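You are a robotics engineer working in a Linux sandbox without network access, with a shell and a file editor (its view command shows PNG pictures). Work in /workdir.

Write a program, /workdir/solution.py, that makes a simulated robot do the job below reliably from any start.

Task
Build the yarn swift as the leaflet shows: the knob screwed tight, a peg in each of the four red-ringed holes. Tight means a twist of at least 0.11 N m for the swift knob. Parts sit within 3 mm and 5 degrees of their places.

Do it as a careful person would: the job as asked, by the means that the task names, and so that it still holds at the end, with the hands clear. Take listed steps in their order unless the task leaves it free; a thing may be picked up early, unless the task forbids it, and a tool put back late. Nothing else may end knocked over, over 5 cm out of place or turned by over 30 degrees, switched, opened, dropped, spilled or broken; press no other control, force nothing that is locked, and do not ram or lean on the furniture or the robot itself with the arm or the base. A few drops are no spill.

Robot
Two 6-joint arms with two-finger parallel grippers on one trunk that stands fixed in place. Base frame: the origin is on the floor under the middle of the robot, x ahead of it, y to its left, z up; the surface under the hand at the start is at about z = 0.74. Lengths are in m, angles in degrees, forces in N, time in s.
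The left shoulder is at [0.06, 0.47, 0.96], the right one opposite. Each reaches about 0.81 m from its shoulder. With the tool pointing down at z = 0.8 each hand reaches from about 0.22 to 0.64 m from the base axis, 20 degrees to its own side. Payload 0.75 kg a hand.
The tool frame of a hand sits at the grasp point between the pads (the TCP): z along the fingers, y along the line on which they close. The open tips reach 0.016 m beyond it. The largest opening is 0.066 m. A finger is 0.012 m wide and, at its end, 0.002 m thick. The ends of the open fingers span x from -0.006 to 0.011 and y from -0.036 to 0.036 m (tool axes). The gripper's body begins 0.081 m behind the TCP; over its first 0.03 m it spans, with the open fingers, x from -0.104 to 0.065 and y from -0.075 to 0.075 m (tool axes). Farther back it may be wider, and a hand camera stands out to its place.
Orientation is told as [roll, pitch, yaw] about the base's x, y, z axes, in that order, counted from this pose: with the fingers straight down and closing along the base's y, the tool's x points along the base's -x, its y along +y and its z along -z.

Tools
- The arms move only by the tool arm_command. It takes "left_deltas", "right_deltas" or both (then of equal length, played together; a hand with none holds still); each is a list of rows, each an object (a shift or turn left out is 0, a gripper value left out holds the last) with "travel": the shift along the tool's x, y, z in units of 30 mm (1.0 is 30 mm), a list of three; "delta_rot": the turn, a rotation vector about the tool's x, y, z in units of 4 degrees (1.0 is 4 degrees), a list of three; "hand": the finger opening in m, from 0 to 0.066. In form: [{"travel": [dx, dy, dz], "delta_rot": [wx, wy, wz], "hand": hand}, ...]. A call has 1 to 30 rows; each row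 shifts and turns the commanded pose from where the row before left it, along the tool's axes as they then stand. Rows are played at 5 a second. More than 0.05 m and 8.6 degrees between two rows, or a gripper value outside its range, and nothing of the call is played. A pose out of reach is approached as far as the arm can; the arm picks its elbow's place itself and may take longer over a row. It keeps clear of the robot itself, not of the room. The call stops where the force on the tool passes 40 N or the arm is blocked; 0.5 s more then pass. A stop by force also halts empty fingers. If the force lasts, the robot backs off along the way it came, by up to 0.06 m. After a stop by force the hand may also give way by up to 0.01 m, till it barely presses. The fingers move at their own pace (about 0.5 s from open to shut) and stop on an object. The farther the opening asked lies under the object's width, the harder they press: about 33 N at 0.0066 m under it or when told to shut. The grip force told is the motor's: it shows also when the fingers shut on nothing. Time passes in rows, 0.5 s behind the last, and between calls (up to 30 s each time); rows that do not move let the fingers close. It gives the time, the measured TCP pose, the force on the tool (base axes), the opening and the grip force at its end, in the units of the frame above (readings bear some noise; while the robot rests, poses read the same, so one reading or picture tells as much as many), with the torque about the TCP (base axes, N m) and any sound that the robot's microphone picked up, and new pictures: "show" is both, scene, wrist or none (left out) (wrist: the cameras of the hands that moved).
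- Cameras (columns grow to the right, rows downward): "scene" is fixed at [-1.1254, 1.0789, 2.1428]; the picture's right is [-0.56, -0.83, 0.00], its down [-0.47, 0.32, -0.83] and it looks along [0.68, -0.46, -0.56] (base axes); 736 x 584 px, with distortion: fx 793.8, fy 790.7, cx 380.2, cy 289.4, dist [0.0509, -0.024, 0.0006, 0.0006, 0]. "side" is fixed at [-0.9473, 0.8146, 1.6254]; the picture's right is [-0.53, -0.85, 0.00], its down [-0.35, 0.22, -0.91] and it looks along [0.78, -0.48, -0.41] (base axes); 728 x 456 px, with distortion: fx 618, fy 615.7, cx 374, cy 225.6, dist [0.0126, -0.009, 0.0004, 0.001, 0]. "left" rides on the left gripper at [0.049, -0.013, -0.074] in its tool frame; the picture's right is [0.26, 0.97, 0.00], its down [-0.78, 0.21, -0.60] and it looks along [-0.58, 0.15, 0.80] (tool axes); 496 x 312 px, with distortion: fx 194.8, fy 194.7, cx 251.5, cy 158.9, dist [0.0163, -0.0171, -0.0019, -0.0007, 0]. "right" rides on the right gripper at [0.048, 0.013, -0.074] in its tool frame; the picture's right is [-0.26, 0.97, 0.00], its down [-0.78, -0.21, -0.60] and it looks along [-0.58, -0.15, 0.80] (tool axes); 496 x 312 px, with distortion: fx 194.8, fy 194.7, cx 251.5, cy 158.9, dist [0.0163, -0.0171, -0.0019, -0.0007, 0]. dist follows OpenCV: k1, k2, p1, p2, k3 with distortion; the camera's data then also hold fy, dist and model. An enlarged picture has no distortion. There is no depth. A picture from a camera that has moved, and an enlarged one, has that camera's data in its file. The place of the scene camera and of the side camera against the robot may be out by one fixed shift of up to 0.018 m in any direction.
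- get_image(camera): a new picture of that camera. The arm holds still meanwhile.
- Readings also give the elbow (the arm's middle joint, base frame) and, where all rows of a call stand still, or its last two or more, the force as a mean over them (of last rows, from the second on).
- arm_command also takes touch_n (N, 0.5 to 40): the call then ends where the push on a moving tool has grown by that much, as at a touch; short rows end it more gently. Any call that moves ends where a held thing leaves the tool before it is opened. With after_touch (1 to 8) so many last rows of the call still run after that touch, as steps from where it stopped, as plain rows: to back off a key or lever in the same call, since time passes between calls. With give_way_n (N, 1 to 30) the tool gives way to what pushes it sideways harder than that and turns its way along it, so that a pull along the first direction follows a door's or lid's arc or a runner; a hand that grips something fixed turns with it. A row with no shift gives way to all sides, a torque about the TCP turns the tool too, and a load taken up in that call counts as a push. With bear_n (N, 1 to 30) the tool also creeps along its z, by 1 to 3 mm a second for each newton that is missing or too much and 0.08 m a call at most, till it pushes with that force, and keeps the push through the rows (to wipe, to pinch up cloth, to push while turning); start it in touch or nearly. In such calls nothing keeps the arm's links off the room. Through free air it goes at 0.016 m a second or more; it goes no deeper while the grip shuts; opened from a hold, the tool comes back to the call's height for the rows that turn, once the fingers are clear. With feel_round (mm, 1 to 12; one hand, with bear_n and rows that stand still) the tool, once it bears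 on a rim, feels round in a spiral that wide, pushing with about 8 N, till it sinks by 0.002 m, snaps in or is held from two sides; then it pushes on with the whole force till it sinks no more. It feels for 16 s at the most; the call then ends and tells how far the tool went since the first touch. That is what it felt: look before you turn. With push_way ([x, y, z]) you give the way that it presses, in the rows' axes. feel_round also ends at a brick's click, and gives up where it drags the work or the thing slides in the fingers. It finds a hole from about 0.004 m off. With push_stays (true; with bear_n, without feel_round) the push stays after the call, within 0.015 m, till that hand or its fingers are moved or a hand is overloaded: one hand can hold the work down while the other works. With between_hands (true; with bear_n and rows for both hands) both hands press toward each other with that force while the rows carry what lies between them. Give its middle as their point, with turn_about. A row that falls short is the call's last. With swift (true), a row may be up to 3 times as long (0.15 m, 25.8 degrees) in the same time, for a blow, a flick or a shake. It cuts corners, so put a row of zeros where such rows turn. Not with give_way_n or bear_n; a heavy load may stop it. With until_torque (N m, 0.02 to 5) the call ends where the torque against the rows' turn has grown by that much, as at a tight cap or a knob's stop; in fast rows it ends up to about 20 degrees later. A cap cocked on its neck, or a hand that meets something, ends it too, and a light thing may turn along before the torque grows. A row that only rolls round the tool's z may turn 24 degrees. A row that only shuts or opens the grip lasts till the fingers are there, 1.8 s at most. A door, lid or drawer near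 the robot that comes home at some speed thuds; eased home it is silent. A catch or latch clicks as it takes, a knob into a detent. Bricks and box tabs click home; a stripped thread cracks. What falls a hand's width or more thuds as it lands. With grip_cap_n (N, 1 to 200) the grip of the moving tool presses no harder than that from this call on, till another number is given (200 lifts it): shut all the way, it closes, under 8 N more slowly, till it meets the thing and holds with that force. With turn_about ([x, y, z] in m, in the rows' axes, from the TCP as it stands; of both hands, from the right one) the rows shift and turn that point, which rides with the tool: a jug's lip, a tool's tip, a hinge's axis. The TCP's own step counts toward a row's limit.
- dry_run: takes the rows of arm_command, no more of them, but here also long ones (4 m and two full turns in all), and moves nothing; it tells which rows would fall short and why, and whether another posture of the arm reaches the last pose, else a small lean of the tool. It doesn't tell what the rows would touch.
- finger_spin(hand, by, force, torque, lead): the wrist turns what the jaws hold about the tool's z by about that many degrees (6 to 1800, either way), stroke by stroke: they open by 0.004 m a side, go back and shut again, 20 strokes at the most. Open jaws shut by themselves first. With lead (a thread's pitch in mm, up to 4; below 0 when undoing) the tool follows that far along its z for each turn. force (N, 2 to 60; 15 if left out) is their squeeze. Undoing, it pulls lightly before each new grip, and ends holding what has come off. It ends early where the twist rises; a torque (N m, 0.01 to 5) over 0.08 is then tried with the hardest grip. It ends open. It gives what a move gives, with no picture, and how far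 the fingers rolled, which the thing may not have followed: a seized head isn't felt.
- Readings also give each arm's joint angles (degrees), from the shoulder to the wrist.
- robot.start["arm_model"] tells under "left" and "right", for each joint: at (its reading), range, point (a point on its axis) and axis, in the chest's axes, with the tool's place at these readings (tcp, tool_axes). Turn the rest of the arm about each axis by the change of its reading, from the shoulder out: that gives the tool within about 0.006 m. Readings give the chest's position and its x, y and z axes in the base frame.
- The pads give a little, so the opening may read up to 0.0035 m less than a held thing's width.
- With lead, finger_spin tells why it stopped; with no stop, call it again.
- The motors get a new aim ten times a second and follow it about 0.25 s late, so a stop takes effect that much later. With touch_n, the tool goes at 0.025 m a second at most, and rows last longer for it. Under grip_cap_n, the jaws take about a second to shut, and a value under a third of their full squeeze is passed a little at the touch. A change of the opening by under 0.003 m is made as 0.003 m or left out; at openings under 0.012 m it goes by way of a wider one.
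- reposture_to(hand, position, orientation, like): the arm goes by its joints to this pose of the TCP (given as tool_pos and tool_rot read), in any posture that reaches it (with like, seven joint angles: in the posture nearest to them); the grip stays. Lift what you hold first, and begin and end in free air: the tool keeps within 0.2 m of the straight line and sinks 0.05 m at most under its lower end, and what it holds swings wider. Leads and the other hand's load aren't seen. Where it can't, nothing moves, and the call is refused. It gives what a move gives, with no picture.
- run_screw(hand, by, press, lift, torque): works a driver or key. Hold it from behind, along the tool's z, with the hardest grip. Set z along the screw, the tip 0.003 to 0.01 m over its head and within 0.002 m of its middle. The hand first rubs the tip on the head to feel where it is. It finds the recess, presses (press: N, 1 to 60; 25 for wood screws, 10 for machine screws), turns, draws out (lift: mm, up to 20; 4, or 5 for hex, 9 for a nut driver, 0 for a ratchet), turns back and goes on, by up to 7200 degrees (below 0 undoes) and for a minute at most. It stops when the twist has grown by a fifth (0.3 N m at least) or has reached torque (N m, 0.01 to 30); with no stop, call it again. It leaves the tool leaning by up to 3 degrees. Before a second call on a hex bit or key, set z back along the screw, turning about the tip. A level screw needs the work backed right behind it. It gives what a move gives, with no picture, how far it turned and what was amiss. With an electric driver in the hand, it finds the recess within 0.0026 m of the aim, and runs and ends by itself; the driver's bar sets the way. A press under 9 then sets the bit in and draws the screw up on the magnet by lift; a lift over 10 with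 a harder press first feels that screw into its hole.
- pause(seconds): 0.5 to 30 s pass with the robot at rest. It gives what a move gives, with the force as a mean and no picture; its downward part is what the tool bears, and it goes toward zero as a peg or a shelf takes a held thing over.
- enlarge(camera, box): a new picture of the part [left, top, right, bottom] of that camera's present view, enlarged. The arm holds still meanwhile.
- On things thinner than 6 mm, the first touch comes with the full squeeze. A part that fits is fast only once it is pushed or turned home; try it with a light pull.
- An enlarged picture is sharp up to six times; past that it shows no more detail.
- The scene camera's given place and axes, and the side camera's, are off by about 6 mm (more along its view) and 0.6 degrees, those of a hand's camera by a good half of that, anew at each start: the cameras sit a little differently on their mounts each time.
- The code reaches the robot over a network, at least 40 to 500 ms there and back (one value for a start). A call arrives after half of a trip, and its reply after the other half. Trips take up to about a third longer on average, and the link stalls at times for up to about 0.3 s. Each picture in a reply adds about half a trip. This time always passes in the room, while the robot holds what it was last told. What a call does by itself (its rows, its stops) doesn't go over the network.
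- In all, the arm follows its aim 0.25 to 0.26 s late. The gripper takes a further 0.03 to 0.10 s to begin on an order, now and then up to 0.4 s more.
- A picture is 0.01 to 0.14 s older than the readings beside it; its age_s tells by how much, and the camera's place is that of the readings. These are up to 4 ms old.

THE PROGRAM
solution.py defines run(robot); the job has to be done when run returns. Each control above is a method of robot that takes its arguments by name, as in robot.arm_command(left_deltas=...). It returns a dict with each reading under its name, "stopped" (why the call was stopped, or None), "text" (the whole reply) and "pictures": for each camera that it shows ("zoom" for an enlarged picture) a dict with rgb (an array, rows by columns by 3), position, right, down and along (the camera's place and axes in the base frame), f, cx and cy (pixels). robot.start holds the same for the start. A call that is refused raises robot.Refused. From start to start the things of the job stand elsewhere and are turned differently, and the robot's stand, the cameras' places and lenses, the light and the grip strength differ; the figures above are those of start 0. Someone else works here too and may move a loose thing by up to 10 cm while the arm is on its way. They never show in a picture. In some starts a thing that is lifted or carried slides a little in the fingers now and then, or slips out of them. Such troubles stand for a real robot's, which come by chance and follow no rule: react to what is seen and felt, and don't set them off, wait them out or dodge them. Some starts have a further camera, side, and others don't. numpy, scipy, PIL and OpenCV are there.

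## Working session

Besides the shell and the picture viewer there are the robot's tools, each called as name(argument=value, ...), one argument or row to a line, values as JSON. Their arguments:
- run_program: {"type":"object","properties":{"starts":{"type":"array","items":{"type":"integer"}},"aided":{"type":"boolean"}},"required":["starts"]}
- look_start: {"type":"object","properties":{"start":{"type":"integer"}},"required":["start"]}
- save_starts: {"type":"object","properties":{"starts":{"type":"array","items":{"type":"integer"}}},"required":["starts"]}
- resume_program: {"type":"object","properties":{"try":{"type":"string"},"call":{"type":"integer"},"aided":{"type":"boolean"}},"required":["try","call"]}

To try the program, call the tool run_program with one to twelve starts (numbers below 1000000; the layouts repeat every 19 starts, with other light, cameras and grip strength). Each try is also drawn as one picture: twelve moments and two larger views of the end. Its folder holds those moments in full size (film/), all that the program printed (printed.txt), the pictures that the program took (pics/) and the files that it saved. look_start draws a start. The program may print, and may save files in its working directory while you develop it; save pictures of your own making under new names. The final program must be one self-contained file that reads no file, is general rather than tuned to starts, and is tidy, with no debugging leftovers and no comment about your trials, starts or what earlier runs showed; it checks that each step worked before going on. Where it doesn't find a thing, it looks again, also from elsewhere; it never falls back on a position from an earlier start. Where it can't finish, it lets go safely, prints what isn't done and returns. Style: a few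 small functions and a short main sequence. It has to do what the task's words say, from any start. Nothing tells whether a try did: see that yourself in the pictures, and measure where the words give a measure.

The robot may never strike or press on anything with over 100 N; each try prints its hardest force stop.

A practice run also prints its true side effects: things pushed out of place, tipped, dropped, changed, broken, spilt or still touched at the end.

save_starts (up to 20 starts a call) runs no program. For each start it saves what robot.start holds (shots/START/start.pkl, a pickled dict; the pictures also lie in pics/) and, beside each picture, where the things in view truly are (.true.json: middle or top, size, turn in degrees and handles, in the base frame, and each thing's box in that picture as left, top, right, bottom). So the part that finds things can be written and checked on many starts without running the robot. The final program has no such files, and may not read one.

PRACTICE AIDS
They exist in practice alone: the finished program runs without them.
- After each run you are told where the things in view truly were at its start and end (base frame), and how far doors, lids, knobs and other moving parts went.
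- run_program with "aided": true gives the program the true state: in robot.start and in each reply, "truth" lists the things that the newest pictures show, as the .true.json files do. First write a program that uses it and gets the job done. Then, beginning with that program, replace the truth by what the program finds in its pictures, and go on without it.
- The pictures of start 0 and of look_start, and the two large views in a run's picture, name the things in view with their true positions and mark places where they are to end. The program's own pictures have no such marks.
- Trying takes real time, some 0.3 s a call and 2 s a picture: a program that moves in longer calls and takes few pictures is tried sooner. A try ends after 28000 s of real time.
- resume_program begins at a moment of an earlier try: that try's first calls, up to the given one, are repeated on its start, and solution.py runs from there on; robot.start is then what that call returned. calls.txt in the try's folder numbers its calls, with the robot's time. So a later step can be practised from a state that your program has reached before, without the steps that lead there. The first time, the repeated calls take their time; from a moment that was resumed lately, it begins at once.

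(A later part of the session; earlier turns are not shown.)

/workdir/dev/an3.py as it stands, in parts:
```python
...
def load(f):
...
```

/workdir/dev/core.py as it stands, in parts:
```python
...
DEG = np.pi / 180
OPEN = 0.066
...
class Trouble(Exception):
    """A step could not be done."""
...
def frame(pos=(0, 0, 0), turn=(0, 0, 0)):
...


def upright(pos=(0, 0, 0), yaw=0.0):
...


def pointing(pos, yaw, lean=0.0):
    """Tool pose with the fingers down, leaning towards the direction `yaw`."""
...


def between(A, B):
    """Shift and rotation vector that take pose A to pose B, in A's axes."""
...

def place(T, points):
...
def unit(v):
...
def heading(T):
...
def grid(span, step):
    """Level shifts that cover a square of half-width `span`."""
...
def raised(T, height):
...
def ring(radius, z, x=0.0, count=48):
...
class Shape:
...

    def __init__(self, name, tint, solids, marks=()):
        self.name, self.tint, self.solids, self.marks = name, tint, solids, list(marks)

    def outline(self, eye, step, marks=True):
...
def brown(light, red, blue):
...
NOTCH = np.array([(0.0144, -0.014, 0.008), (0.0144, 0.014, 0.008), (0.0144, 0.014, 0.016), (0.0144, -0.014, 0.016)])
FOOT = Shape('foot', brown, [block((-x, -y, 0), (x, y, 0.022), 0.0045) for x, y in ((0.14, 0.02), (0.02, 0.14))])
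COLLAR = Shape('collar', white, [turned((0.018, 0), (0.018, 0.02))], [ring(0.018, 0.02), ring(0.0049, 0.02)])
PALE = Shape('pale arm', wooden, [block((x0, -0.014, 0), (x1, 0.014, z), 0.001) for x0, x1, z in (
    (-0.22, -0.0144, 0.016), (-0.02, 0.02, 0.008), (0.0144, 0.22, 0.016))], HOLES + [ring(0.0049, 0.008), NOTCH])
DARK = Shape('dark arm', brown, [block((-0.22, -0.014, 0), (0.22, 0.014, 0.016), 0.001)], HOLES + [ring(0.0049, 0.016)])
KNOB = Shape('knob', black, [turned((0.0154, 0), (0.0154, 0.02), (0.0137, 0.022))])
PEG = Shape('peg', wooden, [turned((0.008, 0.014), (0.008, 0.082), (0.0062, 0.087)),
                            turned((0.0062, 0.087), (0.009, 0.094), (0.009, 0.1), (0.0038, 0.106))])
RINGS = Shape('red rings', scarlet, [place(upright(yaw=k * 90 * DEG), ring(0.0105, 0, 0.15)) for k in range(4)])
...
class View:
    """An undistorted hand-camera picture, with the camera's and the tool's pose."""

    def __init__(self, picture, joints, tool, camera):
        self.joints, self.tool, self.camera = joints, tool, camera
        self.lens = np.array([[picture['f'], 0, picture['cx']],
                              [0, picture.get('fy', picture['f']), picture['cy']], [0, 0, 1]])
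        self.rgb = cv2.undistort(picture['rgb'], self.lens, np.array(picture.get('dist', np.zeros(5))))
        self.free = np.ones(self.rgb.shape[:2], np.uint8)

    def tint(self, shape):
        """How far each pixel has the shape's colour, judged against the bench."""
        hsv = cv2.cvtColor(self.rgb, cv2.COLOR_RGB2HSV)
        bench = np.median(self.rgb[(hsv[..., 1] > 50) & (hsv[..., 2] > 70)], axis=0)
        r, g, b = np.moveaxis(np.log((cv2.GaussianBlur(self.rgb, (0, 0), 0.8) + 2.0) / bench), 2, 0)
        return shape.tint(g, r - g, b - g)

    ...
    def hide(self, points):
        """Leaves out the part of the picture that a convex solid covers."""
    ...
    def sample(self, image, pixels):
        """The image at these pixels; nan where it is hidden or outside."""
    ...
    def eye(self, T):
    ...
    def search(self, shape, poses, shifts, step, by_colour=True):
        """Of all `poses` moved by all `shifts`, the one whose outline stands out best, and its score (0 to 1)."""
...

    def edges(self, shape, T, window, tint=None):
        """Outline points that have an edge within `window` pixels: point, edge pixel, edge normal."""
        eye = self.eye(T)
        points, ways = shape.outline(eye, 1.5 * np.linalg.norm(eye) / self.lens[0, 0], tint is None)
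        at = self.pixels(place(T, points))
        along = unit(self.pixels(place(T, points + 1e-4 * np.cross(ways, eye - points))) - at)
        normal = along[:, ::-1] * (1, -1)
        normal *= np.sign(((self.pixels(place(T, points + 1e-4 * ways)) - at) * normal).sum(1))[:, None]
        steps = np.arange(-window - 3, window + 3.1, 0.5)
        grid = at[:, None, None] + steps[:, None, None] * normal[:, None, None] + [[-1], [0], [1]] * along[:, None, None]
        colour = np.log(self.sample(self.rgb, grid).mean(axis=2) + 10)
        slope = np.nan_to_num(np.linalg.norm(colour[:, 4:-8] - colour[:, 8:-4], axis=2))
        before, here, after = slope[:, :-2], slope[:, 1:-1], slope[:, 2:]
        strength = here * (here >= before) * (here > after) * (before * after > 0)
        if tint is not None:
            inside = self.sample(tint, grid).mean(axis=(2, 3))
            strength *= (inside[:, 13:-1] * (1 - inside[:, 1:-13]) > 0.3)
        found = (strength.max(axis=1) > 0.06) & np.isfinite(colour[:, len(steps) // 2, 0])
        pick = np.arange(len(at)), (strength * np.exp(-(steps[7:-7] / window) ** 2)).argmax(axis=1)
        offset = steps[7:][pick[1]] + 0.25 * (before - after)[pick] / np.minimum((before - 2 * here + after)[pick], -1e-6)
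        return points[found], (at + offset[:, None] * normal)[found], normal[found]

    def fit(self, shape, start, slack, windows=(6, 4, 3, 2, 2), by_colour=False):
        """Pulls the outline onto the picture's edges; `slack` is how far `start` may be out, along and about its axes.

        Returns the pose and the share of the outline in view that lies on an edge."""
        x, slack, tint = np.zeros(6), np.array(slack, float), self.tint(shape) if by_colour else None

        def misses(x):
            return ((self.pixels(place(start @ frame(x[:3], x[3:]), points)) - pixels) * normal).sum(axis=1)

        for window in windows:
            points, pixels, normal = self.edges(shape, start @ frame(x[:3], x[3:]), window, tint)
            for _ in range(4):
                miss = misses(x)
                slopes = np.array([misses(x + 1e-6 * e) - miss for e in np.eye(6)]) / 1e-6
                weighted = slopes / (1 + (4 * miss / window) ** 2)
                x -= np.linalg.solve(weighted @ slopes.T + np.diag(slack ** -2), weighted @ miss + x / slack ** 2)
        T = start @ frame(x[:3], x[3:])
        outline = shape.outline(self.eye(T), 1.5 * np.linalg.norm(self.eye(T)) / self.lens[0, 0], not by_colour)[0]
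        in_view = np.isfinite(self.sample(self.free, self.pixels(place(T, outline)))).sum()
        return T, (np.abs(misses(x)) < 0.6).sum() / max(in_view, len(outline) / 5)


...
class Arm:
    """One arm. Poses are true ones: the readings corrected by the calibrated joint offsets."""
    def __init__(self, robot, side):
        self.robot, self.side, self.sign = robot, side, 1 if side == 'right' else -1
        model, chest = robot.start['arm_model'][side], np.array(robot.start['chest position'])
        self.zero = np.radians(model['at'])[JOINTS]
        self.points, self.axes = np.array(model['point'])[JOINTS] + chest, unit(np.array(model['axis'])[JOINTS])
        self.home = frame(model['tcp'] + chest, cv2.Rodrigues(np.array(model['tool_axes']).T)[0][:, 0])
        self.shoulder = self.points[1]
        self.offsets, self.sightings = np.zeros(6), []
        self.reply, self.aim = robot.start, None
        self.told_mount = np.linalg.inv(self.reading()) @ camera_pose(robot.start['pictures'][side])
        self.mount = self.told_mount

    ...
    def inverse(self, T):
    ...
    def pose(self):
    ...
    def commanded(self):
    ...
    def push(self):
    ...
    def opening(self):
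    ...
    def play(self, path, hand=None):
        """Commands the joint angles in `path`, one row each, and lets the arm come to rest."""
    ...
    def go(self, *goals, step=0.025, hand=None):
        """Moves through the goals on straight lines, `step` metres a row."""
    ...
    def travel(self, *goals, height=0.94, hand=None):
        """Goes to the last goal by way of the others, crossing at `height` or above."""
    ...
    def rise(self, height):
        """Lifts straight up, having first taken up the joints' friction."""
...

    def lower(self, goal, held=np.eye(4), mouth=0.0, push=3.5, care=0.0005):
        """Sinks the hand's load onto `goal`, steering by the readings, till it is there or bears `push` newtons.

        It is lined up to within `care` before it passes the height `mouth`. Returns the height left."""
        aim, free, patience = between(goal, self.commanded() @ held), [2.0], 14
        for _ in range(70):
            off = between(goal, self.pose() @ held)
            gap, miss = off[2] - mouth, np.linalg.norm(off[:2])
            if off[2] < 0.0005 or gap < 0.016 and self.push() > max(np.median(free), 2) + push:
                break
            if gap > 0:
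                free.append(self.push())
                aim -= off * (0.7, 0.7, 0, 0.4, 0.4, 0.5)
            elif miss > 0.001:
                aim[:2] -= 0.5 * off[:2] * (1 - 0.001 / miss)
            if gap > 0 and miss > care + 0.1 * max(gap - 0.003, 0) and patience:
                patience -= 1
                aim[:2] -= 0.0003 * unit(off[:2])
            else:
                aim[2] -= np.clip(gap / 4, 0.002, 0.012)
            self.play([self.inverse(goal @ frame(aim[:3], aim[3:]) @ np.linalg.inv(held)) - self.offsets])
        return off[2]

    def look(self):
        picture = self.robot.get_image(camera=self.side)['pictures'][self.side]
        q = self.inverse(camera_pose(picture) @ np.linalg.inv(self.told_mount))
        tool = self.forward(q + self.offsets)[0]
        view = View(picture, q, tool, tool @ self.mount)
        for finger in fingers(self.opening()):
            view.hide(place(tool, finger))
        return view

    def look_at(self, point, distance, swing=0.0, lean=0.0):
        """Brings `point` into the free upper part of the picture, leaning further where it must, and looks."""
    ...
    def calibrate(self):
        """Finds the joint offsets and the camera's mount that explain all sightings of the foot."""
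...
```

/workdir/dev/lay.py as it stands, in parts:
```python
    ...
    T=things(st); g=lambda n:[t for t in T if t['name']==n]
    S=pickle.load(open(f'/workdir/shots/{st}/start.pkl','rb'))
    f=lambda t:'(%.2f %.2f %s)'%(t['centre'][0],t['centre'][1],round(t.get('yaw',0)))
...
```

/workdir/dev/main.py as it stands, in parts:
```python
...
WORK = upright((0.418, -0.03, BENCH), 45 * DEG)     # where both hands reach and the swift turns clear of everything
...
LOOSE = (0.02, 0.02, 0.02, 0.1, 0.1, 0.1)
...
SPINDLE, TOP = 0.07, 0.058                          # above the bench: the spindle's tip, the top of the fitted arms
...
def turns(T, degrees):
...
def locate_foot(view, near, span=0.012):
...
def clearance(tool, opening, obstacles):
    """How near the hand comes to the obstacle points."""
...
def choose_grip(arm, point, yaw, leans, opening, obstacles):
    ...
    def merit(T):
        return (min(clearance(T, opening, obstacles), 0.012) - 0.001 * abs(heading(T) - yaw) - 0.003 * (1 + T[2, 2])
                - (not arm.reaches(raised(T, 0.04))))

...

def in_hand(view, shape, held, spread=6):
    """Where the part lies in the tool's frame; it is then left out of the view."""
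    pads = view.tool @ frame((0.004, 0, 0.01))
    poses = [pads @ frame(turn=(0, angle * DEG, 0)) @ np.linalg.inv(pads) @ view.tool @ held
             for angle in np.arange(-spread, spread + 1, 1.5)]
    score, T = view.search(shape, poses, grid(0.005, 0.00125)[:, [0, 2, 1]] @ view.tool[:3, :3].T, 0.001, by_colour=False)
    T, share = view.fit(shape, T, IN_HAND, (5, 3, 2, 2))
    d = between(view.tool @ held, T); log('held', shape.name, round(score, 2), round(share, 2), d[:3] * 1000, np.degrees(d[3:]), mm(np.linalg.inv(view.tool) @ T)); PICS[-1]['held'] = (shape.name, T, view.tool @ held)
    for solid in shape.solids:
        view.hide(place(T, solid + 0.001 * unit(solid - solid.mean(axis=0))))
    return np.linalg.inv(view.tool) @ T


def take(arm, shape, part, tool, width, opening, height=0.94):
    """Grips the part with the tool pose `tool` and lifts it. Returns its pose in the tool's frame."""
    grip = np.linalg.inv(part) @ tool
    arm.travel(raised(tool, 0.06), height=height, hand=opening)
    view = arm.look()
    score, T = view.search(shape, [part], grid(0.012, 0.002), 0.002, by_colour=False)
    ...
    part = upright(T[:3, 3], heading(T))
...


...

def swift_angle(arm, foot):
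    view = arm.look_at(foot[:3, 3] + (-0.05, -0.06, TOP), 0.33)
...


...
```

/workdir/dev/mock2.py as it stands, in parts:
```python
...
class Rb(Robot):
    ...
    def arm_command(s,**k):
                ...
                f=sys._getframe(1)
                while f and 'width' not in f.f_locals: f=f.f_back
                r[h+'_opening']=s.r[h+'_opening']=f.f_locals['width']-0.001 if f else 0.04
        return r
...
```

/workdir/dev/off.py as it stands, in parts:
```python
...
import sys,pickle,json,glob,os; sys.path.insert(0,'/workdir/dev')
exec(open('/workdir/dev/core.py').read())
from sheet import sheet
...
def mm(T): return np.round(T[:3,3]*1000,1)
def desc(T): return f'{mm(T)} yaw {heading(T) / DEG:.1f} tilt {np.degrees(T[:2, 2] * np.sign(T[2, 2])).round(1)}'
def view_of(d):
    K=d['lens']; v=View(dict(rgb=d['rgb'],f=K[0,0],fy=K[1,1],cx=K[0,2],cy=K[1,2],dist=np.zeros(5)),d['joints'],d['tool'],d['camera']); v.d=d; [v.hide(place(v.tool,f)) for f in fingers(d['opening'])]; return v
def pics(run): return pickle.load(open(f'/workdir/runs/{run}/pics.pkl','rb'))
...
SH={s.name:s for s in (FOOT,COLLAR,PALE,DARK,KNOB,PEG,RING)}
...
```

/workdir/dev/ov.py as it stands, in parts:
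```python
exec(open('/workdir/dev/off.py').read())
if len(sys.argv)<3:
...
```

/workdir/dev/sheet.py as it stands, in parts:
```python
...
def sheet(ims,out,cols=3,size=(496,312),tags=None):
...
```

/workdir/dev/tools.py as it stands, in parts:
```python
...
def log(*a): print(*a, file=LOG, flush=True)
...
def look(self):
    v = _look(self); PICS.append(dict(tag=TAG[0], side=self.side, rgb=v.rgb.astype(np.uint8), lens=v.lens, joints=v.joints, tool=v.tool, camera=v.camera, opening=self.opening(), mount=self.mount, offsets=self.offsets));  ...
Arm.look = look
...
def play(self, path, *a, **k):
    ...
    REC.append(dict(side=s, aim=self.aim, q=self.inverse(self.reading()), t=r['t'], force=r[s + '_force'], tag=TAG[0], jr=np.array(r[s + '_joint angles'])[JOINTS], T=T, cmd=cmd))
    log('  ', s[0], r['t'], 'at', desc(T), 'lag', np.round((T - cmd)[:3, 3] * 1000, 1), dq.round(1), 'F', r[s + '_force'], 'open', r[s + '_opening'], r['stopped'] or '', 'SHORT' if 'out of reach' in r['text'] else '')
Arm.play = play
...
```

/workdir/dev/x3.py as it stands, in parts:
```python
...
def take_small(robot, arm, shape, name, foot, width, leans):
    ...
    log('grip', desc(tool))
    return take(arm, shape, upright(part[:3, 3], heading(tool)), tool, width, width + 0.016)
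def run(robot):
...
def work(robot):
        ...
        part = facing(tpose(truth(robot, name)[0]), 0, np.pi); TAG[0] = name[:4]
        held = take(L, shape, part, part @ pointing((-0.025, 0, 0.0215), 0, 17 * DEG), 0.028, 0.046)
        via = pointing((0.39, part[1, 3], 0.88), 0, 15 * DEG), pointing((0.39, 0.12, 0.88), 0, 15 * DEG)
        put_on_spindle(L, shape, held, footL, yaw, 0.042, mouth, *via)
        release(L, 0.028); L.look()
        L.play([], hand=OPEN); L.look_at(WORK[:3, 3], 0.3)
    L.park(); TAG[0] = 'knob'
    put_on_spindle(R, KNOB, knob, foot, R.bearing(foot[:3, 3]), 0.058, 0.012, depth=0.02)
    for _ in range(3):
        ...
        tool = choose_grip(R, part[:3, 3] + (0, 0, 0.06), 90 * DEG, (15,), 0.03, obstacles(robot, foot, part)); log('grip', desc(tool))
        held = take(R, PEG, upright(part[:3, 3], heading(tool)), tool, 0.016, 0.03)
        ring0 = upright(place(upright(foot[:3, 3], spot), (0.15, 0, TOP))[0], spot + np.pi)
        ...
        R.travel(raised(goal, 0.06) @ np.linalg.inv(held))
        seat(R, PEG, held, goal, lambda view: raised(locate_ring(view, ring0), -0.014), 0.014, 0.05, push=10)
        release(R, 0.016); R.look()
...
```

View /workdir/pics/sheet.png

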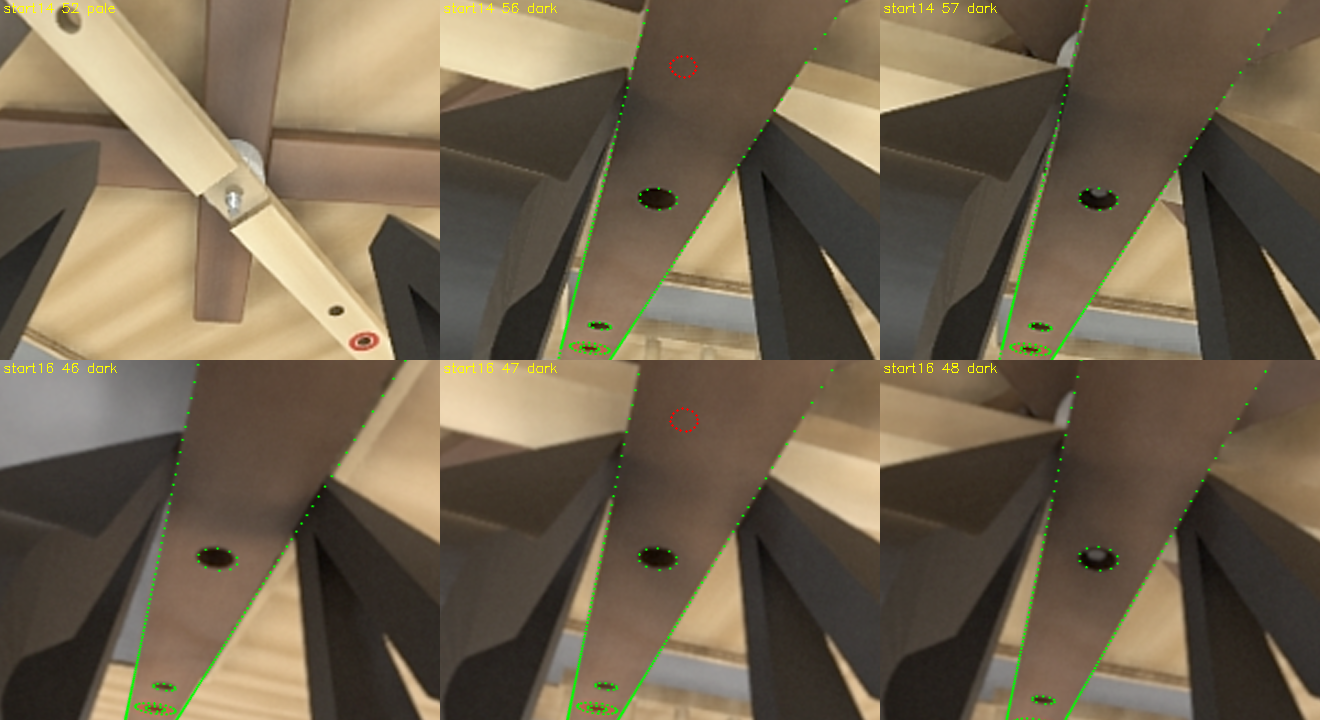

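```bash
cd /workdir; cat > /tmp/t6.py <<'E'
exec(open('/workdir/dev/off.py').read()); PICS=[{}]; log=lambda *a:0
exec(open('/workdir/dev/main.py').read())
import inspect,textwrap
src=open('/workdir/dev/core.py').read(); a=src.index('    def edges('); b=src.index('    def fit(')
base=textwrap.dedent(src[a:b])
class RB: pass
data={st:pics(f'013_start{st}') for st in (14,16)}
for name,expr in (('log',None),('g1',1.0),('g1.5',1.5),('g2.2',2.2)):
    s=base
    if expr: s=s.replace("colour = np.log(self.sample(self.rgb, grid).mean(axis=2) + 10)",f"colour = self.sample((self.rgb + 10.0) ** {expr}, grid).mean(axis=2)\n    colour /= {expr} * np.nan_to_num(np.nanmean(colour, axis=(1, 2), keepdims=True), nan=1)")
    g=dict(globals()); exec(s,g); View.edges=g['edges']; print('==',name)
    import warnings; warnings.simplefilter('ignore')
    for st,groups,cal in ((14,((25,26,27,28,29),(43,44,45,46,47),(54,55,56,57,58)),(('left',range(0,9)),('right',range(11,20)))),(16,((24,25,26),(36,37),(45,46,47)),(('left',range(0,9)),('right',range(10,19))))):
        P=data[st]; out=[]
        for side,idx in cal:
            rb=RB(); rb.start=pickle.load(open(f'shots/{st}/start.pkl','rb')); A=Arm(rb,side); near=upright({(14,'left'):(.501,.08,.74),(16,'left'):(.493,.005,.74)}.get((st,side),(.42,-.03,.74)))
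            for i in idx:
                v=view_of(P[i]); sc,T=v.search(FOOT,turns(near,range(0,90,5)) if not A.sightings else turns(upright(near[:3,3],y0),(-4,0,4)),grid(0.04,0.008),0.01); T,sh=v.fit(FOOT,T,LOOSE,(12,8,6,4,3,2,2),True)
                if not A.sightings: y0=heading(T)
                if sh>0.5: A.sightings.append((v.joints,np.linalg.inv(v.camera)@T))
            f,sol=A.calibrate(); out.append(f'{sol.cost:.1f} {sol.x[6:9]*1000}')
        print(st,'cal',out)
        for grp in groups:
            r=[]
            for i in grp:
                v=view_of(P[i]); n,T,_=P[i]['held']; r.append(mm(in_hand(v,SH[n],np.linalg.inv(v.tool)@T))[[0,2]])
            print('   ',n,*r)
E
python3 /tmp/t6.py
```

```text
== log
14 cal ['4.5 [-5.02 -1.62  3.33]', '10.0 [-2.58 -3.92 -8.16]']
    collar [ 6.8 22.1] [ 7.  21.8] [ 6.6 22.5] [ 6.8 22.2] [ 6.6 22.6]
    pale arm [-16.2  27.3] [-16.1  27.1] [-16.5  27.6] [-16.6  27.7] [-16.6  27.6]
    dark arm [-17.2  27.1] [-17.3  27.4] [-18.7  29. ] [-17.2  27.1] [-18.9  28.9]
16 cal ['3.0 [-0.67 -1.52  3.57]', '10.7 [ 1.32 -3.6  -9.65]']
    collar [-1.4 21.9] [-1.  21.8] [-1.2 21.9]
    pale arm [-19.3  27.2] [-19.7  27.6]
    dark arm [-15.6  27.9] [-13.3  25.4] [-16.   28.6]
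== g1
14 cal ['5.3 [-5.06 -1.71  3.42]', '6.9 [-2.75 -4.48 -7.39]']
    collar [ 6.6 22.4] [ 6.8 22.2] [ 6.5 22.7] [ 6.6 22.5] [ 6.5 22.7]
    pale arm [-18.   29.4] [-16.3  27.3] [-16.5  27.6] [-16.7  27.7] [-16.6  27.6]
    dark arm [-17.3  27.1] [-17.1  27.1] [-18.5  28.7] [-17.1  26.9] [-18.7  28.7]
16 cal ['3.9 [-0.85 -1.09  3.49]', '10.8 [ 1.36 -3.65 -9.53]']
    collar [-1.5 22. ] [-1.  21.8] [-1.3 22. ]
    pale arm [-20.2  27.9] [-20.4  28.1]
    dark arm [-14.7  27.5] [-12.3  24.8] [-15.   27.9]
== g1.5
14 cal ['5.9 [-5.06 -1.74  3.45]', '6.6 [-2.77 -4.47 -7.32]']
    collar [ 6.5 22.5] [ 6.7 22.4] [ 6.5 22.7] [ 6.5 22.6] [ 6.5 22.8]
    pale arm [-18.1  29.5] [-16.3  27.4] [-16.6  27.6] [-16.7  27.8] [-16.6  27.6]
    dark arm [-17.4  27.2] [-17.  27.] [-18.3  28.5] [-17.   26.9] [-18.6  28.6]
16 cal ['4.3 [-0.82 -0.94  3.57]', '10.4 [ 1.25 -3.31 -9.97]']
    collar [-1.5 22. ] [-1.  21.8] [-1.3 22. ]
    pale arm [-20.5  28.1] [-20.6  28.2]
    dark arm [-14.7  27.5] [-12.1  24.5] [-14.8  27.7]
== g2.2
14 cal ['10.5 [-4.63 -2.5   4.59]', '7.7 [-2.83 -4.41 -7.29]']
    collar [ 6.4 22.7] [ 6.6 22.6] [ 6.4 22.8] [ 6.5 22.8] [ 6.4 22.9]
    pale arm [-18.3  29.7] [-16.5  27.6] [-16.6  27.6] [-16.7  27.8] [-16.6  27.7]
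    dark arm [-17.4  27.3] [-16.9  26.9] [-17.2  27.2] [-17.   26.8] [-18.5  28.5]
16 cal ['6.4 [-0.8  -0.73  3.63]', '10.7 [  1.2   -3.28 -10.06]']
    collar [-1.5 22.1] [-1.1 21.8] [-1.3 22.1]
    pale arm [-20.8  28.4] [-20.8  28.4]
    dark arm [-14.6  27.4] [-11.8  24.3] [-14.6  27.5]
```

```bash
cd /workdir; cat > /tmp/t7.py <<'E'
exec(open('/workdir/dev/off.py').read())
def bench(rgb):
    hsv = cv2.cvtColor(rgb, cv2.COLOR_RGB2HSV); return np.median(rgb[(hsv[..., 1] > 50) & (hsv[..., 2] > 70)], axis=0)
ims=[]
for st,i in ((14,56),(16,47)):
    P=pics(f'013_start{st}'); print([bench(P[k]['rgb']).tolist() for k in (0,1,4,9,i-4,i)]); v=view_of(P[i]); ims.append(v.rgb)
    for b in (bench(v.rgb),bench(P[0]['rgb'])):
        r,g,bl=np.moveaxis(np.log((cv2.GaussianBlur(v.rgb,(0,0),0.8)+2.0)/b),2,0); ims.append(cv2.cvtColor((255*brown(g,r-g,bl-g)*v.free).astype(np.uint8),cv2.COLOR_GRAY2RGB))
sheet([i[:180] for i in ims],'pics/sheet.png',size=(496,180))
E
python3 /tmp/t7.py
```

```text
[[194.0, 162.0, 111.0], [195.0, 162.0, 109.0], [190.0, 159.0, 107.0], [180.0, 152.0, 103.0], [188.0, 157.0, 108.0], [151.0, 122.0, 82.0]]
[[177.0, 143.0, 100.0], [192.0, 155.0, 108.0], [168.0, 135.0, 93.0], [168.0, 136.0, 94.0], [179.0, 146.0, 102.0], [161.0, 127.0, 87.0]]
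```

View /workdir/pics/sheet.png

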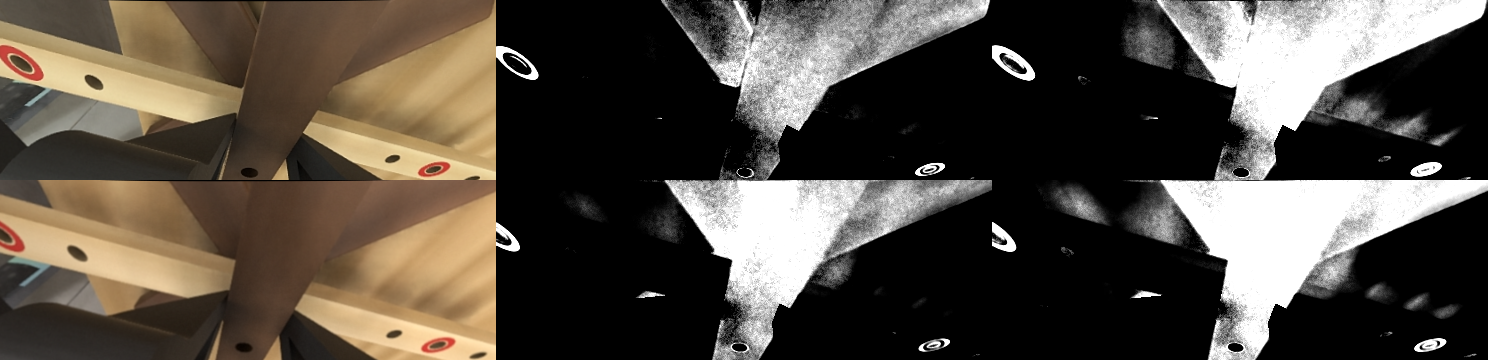

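```bash
cd /workdir; python3 - <<'E'
s=open('dev/core.py').read()
s=s.replace('''    def __init__(self, name, tint, solids, marks=()):
        self.name, self.tint, self.solids, self.marks = name, tint, solids, list(marks)
''','''    def __init__(self, name, tint, solids, marks=(), width=0.0, sway=0):
        self.name, self.tint, self.solids, self.marks = name, tint, solids, list(marks)
        self.width, self.sway = width, sway     # between the fingers; degrees that it may tip there
''')
s=s.replace("[ring(0.018, 0.02), ring(0.0049, 0.02)])","[ring(0.018, 0.02), ring(0.0049, 0.02)], 0.036)")
s=s.replace("HOLES + [ring(0.0049, 0.008), NOTCH])","HOLES + [ring(0.0049, 0.008), NOTCH], 0.028, 12)")
s=s.replace("HOLES + [ring(0.0049, 0.016)])","HOLES + [ring(0.0049, 0.016)], 0.028, 12)")
s=s.replace("(0.0137, 0.022))])","(0.0137, 0.022))], [], 0.032)")
s=s.replace("(0.0038, 0.106))])","(0.0038, 0.106))], [], 0.016, 4.5)")
s=s.replace('''    def __init__(self, picture, joints, tool, camera):
        self.joints, self.tool, self.camera = joints, tool, camera
''','''    def __init__(self, picture, joints, tool, camera, bench=None):
        self.joints, self.tool, self.camera = joints, tool, camera
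''')
s=s.replace('''np.uint8)

    def tint(self, shape):
        """How far each pixel has the shape's colour, judged against the bench."""
        hsv = cv2.cvtColor(self.rgb, cv2.COLOR_RGB2HSV)
        bench = np.median(self.rgb[(hsv[..., 1] > 50) & (hsv[..., 2] > 70)], axis=0)
''','''np.uint8)
        hsv = cv2.cvtColor(self.rgb, cv2.COLOR_RGB2HSV)
        self.bench = np.median(self.rgb[(hsv[..., 1] > 50) & (hsv[..., 2] > 70)], axis=0) if bench is None else bench

    def tint(self, shape):
        """How far each pixel has the shape's colour, judged against the bench."""
''').replace("+ 2.0) / bench)","+ 2.0) / self.bench)")
s=s.replace("view = View(picture, q, tool, tool @ self.mount)\n","view = View(picture, q, tool, tool @ self.mount, self.bench)\n        self.bench = view.bench\n")
s=s.replace("self.reply, self.aim = robot.start, None","self.reply, self.aim, self.bench = robot.start, None, None")
a=s.index('    def lower('); b=s.index('    def look(self)')
s=s[:a]+'''    def lower(self, goal, held=np.eye(4), mouth=0.0, care=0.0005, wiggles=0, push=3.0, home=0.003):
        """Sinks the hand's load onto `goal`, steering by the readings, and returns the height that is left.

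        It is lined up to within `care` before it passes the height `mouth`. Where it bears
        `push` newtons while still more than `home` too high, it is wiggled, ever wider."""
        aim, free, patience = between(goal, self.commanded() @ held), [2.0], 14
        widths = list(np.linspace(0.003, 0.006, wiggles))
        for _ in range(80):
            off, figure = between(goal, self.pose() @ held), np.zeros((1, 3))
            gap, miss = off[2] - mouth, np.linalg.norm(off[:2])
            blocked = gap < 0.016 and self.push() > max(np.median(free), 2) + push
            if off[2] < 0.0005 or blocked and (off[2] < home or not widths):
                break
            if blocked:
                figure = widths.pop(0) * WIGGLE
            elif gap > 0 and len(widths) == wiggles:
                free.append(self.push())
                aim -= off * (0.7, 0.7, 0, 0.4, 0.4, 0.5)
                if miss > care + 0.1 * max(gap - 0.003, 0) and patience:
                    patience -= 1
                    aim[:2] -= 0.0003 * unit(off[:2])
                else:
                    aim[2] -= np.clip(gap / 4, 0.002, 0.012)
            else:
                aim[2] -= 0.002
            self.play([self.inverse(goal @ frame(aim[:3] + shift, aim[3:]) @ np.linalg.inv(held)) - self.offsets
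                       for shift in figure])
        return off[2]

'''+s[b:]
s=s.replace('''LIFT = ''','''WIGGLE = np.sin(np.outer(np.arange(1, 25) * np.pi / 12, (2, 3, 0)))
LIFT = ''')
open('dev/core.py','w').write(s)

s=open('dev/main.py').read()
a=s.index('def in_hand('); b=s.index('def take(')
s=s[:a]+'''def in_hand(view, shape, held):
    """Where the part lies in the tool's frame; it is then left out of the view."""
    pads = view.tool @ frame((0.004, 0, 0.01))
    poses = [pads @ frame(turn=(0, angle * DEG, 0)) @ np.linalg.inv(pads) @ view.tool @ held
             for angle in np.arange(-shape.sway, shape.sway + 1, 1.5)]
    score, T = view.search(shape, poses, grid(0.005, 0.00125)[:, [0, 2, 1]] @ view.tool[:3, :3].T, 0.001, by_colour=False)
    T, share = view.fit(shape, T, (0.004, 0.002, 0.003, 0.005, 0.0005 + 0.002 * shape.sway, 0.005), (5, 3, 2, 2))
    d = between(view.tool @ held, T); log('held', shape.name, round(score, 2), round(share, 2), d[:3] * 1000, np.degrees(d[3:]), mm(np.linalg.inv(view.tool) @ T)); PICS[-1]['held'] = (shape.name, T, view.tool @ held)
    for solid in shape.solids:
        view.hide(place(T, solid + 0.001 * unit(solid - solid.mean(axis=0))))
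    slide, sight = between(T, view.tool @ held)[0], view.eye(T) - (0, 0, 0.012)
    if shape in (PALE, DARK) and abs(slide) < 0.003:
        T = T @ frame(sight * slide / sight[0])
    return np.linalg.inv(view.tool) @ T


def locate(view, shape, near, span=0.012, turn=0):
    """Where a part stands that is known to within `span` metres and `turn` degrees."""
    score, T = view.search(shape, turns(near, np.arange(-turn, turn + 0.1, 0.5)), grid(span, 0.002), 0.002, by_colour=False)
    T, share = view.fit(shape, T, (0.005, 0.005, 0.003, 0.004, 0.004, 0.02))
    log('lying', shape.name, round(score, 2), round(share, 2), desc(T)); PICS[-1]['lying'] = (shape.name, T, near)
    return upright(T[:3, 3], heading(T))


'''+s[b:]
a=s.index('def take('); b=s.index('def swift_angle(')
s=s[:a]+'''def take(arm, shape, part, grip, height=0.94):
    """Grips the part, with the tool at `grip` in its frame, and lifts it. Returns its pose in the tool's frame."""
    arm.travel(raised(part @ grip, 0.06), height=height, hand=shape.width + 0.016)
    seen = locate(arm.look(), shape, part)
    if shape not in (PALE, DARK):
        part = seen
    arm.lower(part, np.linalg.inv(grip), mouth=0.012, care=0.001)
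    arm.play([], hand=0.0)
    if abs(arm.opening() + 0.0013 - shape.width) > 0.003:
        raise Trouble(f'the {shape.name} is not in the hand')
    held = in_hand(arm.look(), shape, np.linalg.inv(arm.pose()) @ part)
    arm.rise(0.035)
    return in_hand(arm.look(), shape, held)


def seat(arm, shape, held, goal, aim_at, mouth, hover, **feel):
    """Lines the held part up over `goal`, as `aim_at` finds it in the picture, and lowers it home."""
    for nudge in (0, -0.0015, 0.0015):
        arm.go(raised(goal, hover) @ np.linalg.inv(held), step=0.012)
        view = arm.look()
        held = in_hand(view, shape, held)
        goal = aim_at(view); PICS[-1]['goal'] = goal
        left = arm.lower(goal @ frame((nudge, 0, 0)), held, mouth, **{'wiggles': 6, **feel})
        log('SEAT', shape.name, 'nudge', nudge, 'left', round(left * 1000, 1), 'off', between(goal, arm.pose() @ held)[:2] * 1000, 'F', arm.push()); after = in_hand(arm.look(), shape, held)
        if left < feel.get('home', 0.003):
            return held
        held = after
        arm.rise(hover - left - 0.01)
    raise Trouble(f'the {shape.name} does not go in')


def release(arm, width):
    arm.play([], hand=min(width + 0.014, OPEN))
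    arm.rise(0.05)


def put_on_spindle(arm, shape, held, foot, yaw, height, mouth, *via, aim_at=None, **feel):
    goal, hover = upright(foot[:3, 3] + (0, 0, height), yaw), SPINDLE - height + 0.022
    arm.travel(*via, raised(goal, hover + 0.008) @ np.linalg.inv(held), height=0.89)
    return seat(arm, shape, held, goal, aim_at or (lambda view: upright(locate_foot(view, foot)[:3, 3] + (0, 0, height), yaw)), mouth, hover, **feel)


'''+s[b:]
s=s.replace("min(clearance(T, opening, obstacles), 0.012)","min(clearance(T, opening, obstacles), 0.007)")
open('dev/main.py','w').write(s)

s=open('dev/x3.py').read()
s=s.replace("return take(arm, shape, upright(part[:3, 3], heading(tool)), tool, width, width + 0.016)","part = upright(part[:3, 3], heading(tool)); return take(arm, shape, part, np.linalg.inv(part) @ tool)")
s=s.replace("        held = take(L, shape, part, part @ pointing((-0.025, 0, 0.0215), 0, 17 * DEG), 0.028, 0.046)","        part = locate(L.look_at(part[:3, 3], 0.2), shape, part, 0.012, 1)\n        held = take(L, shape, part, pointing((-0.025, 0, 0.0215), 0, 17 * DEG), 0.88)")
s=s.replace("0.042, mouth, *via)","0.042, mouth, *via, aim_at=None if shape is PALE else lambda view: locate(view, PALE, lying, 0.006, 2) @ upright(yaw=yaw))")
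s=s.replace("L.play([], hand=OPEN); L.look_at(WORK[:3, 3], 0.3)","L.play([], hand=OPEN); lying = locate(L.look_at(WORK[:3, 3] + (0, 0, 0.05), 0.25), shape, upright(footL[:3, 3] + (0, 0, 0.042), yaw), 0.006, 5)")
s=s.replace("0.058, 0.012, depth=0.02)","0.058, 0.012, home=0.02)")
s=s.replace("held = take(R, PEG, upright(part[:3, 3], heading(tool)), tool, 0.016, 0.03)","part = upright(part[:3, 3], heading(tool)); held = take(R, PEG, part, np.linalg.inv(part) @ tool)")
s=s.replace("0.014, 0.05, push=10)","0.014, 0.05, push=5)")
open('dev/x3.py','w').write(s)
s=open('dev/tools.py').read()
s=s.replace("mount=self.mount,","mount=self.mount, bench=self.bench,").replace("log('  ', s[0], r['t'],","log('  ', s[0], len(path), r['t'],")
open('dev/tools.py','w').write(s)
s=open('dev/off.py').read()
s=s.replace("d['tool'],d['camera']); v.d=d","d['tool'],d['camera'],d.get('bench')); v.d=d")
open('dev/off.py','w').write(s)
s=open('dev/mock2.py').read()
s=s.replace("while f and 'width' not in f.f_locals","while f and 'shape' not in f.f_locals").replace("f.f_locals['width']-0.001","f.f_locals['shape'].width-0.001")
open('dev/mock2.py','w').write(s)
E
dev/build.sh 3000 core tools main x3; timeout 300 python3 dev/mock2.py 14 2>&1 | tail; grep -E "^(SEAT|TROU)" /tmp/mock/log.txt
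```

```text
14 ok 613 calls 8.3 s
SEAT collar nudge 0 left 0.1 off [-0.  0.] F 0
SEAT pale arm nudge 0 left 0.1 off [-0.  0.] F 0
SEAT dark arm nudge 0 left -0.5 off [-0. -0.] F 0
SEAT knob nudge 0 left -1.0 off [-0. -0.] F 0
SEAT peg nudge 0 left 0.4 off [-0. -0.] F 0
SEAT peg nudge 0 left 0.4 off [-0. -0.] F 0
SEAT peg nudge 0 left 0.4 off [-0. -0.] F 0
SEAT peg nudge 0 left 0.4 off [-0. -0.] F 0
```

```bash
cd /workdir; wc -l dev/*.py solution.py; ls runs
```

```text
     9 dev/an1.py
    11 dev/an10.py
    19 dev/an2.py
    35 dev/an3.py
    52 dev/an4.py
    29 dev/an5.py
    12 dev/an6.py
    32 dev/an7.py
    10 dev/an8.py
    24 dev/an9.py
   452 dev/core.py
   368 dev/core_v1.py
    41 dev/head0.py
    85 dev/head1.py
    29 dev/kin.py
    15 dev/lay.py
   193 dev/main.py
    33 dev/mock.py
    23 dev/mock2.py
    32 dev/off.py
     9 dev/ov.py
    12 dev/sheet.py
     5 dev/show.py
    22 dev/tools.py
    60 dev/vis0.py
     5 dev/watchdog.py
    70 dev/x1.py
    16 dev/x2.py
    67 dev/x3.py
   740 solution.py
  2510 total
002_start10
002_start8
003_start8
004_start8
005_start8
006_start10
006_start13
006_start7
006_start8
007_start1
007_start8
008_start0
008_start16
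008_start2
008_start7
009_start14
009_start5
009_start9
010_start14
010_start9
011_start8
012_start0
012_start14
013_start14
013_start16
```

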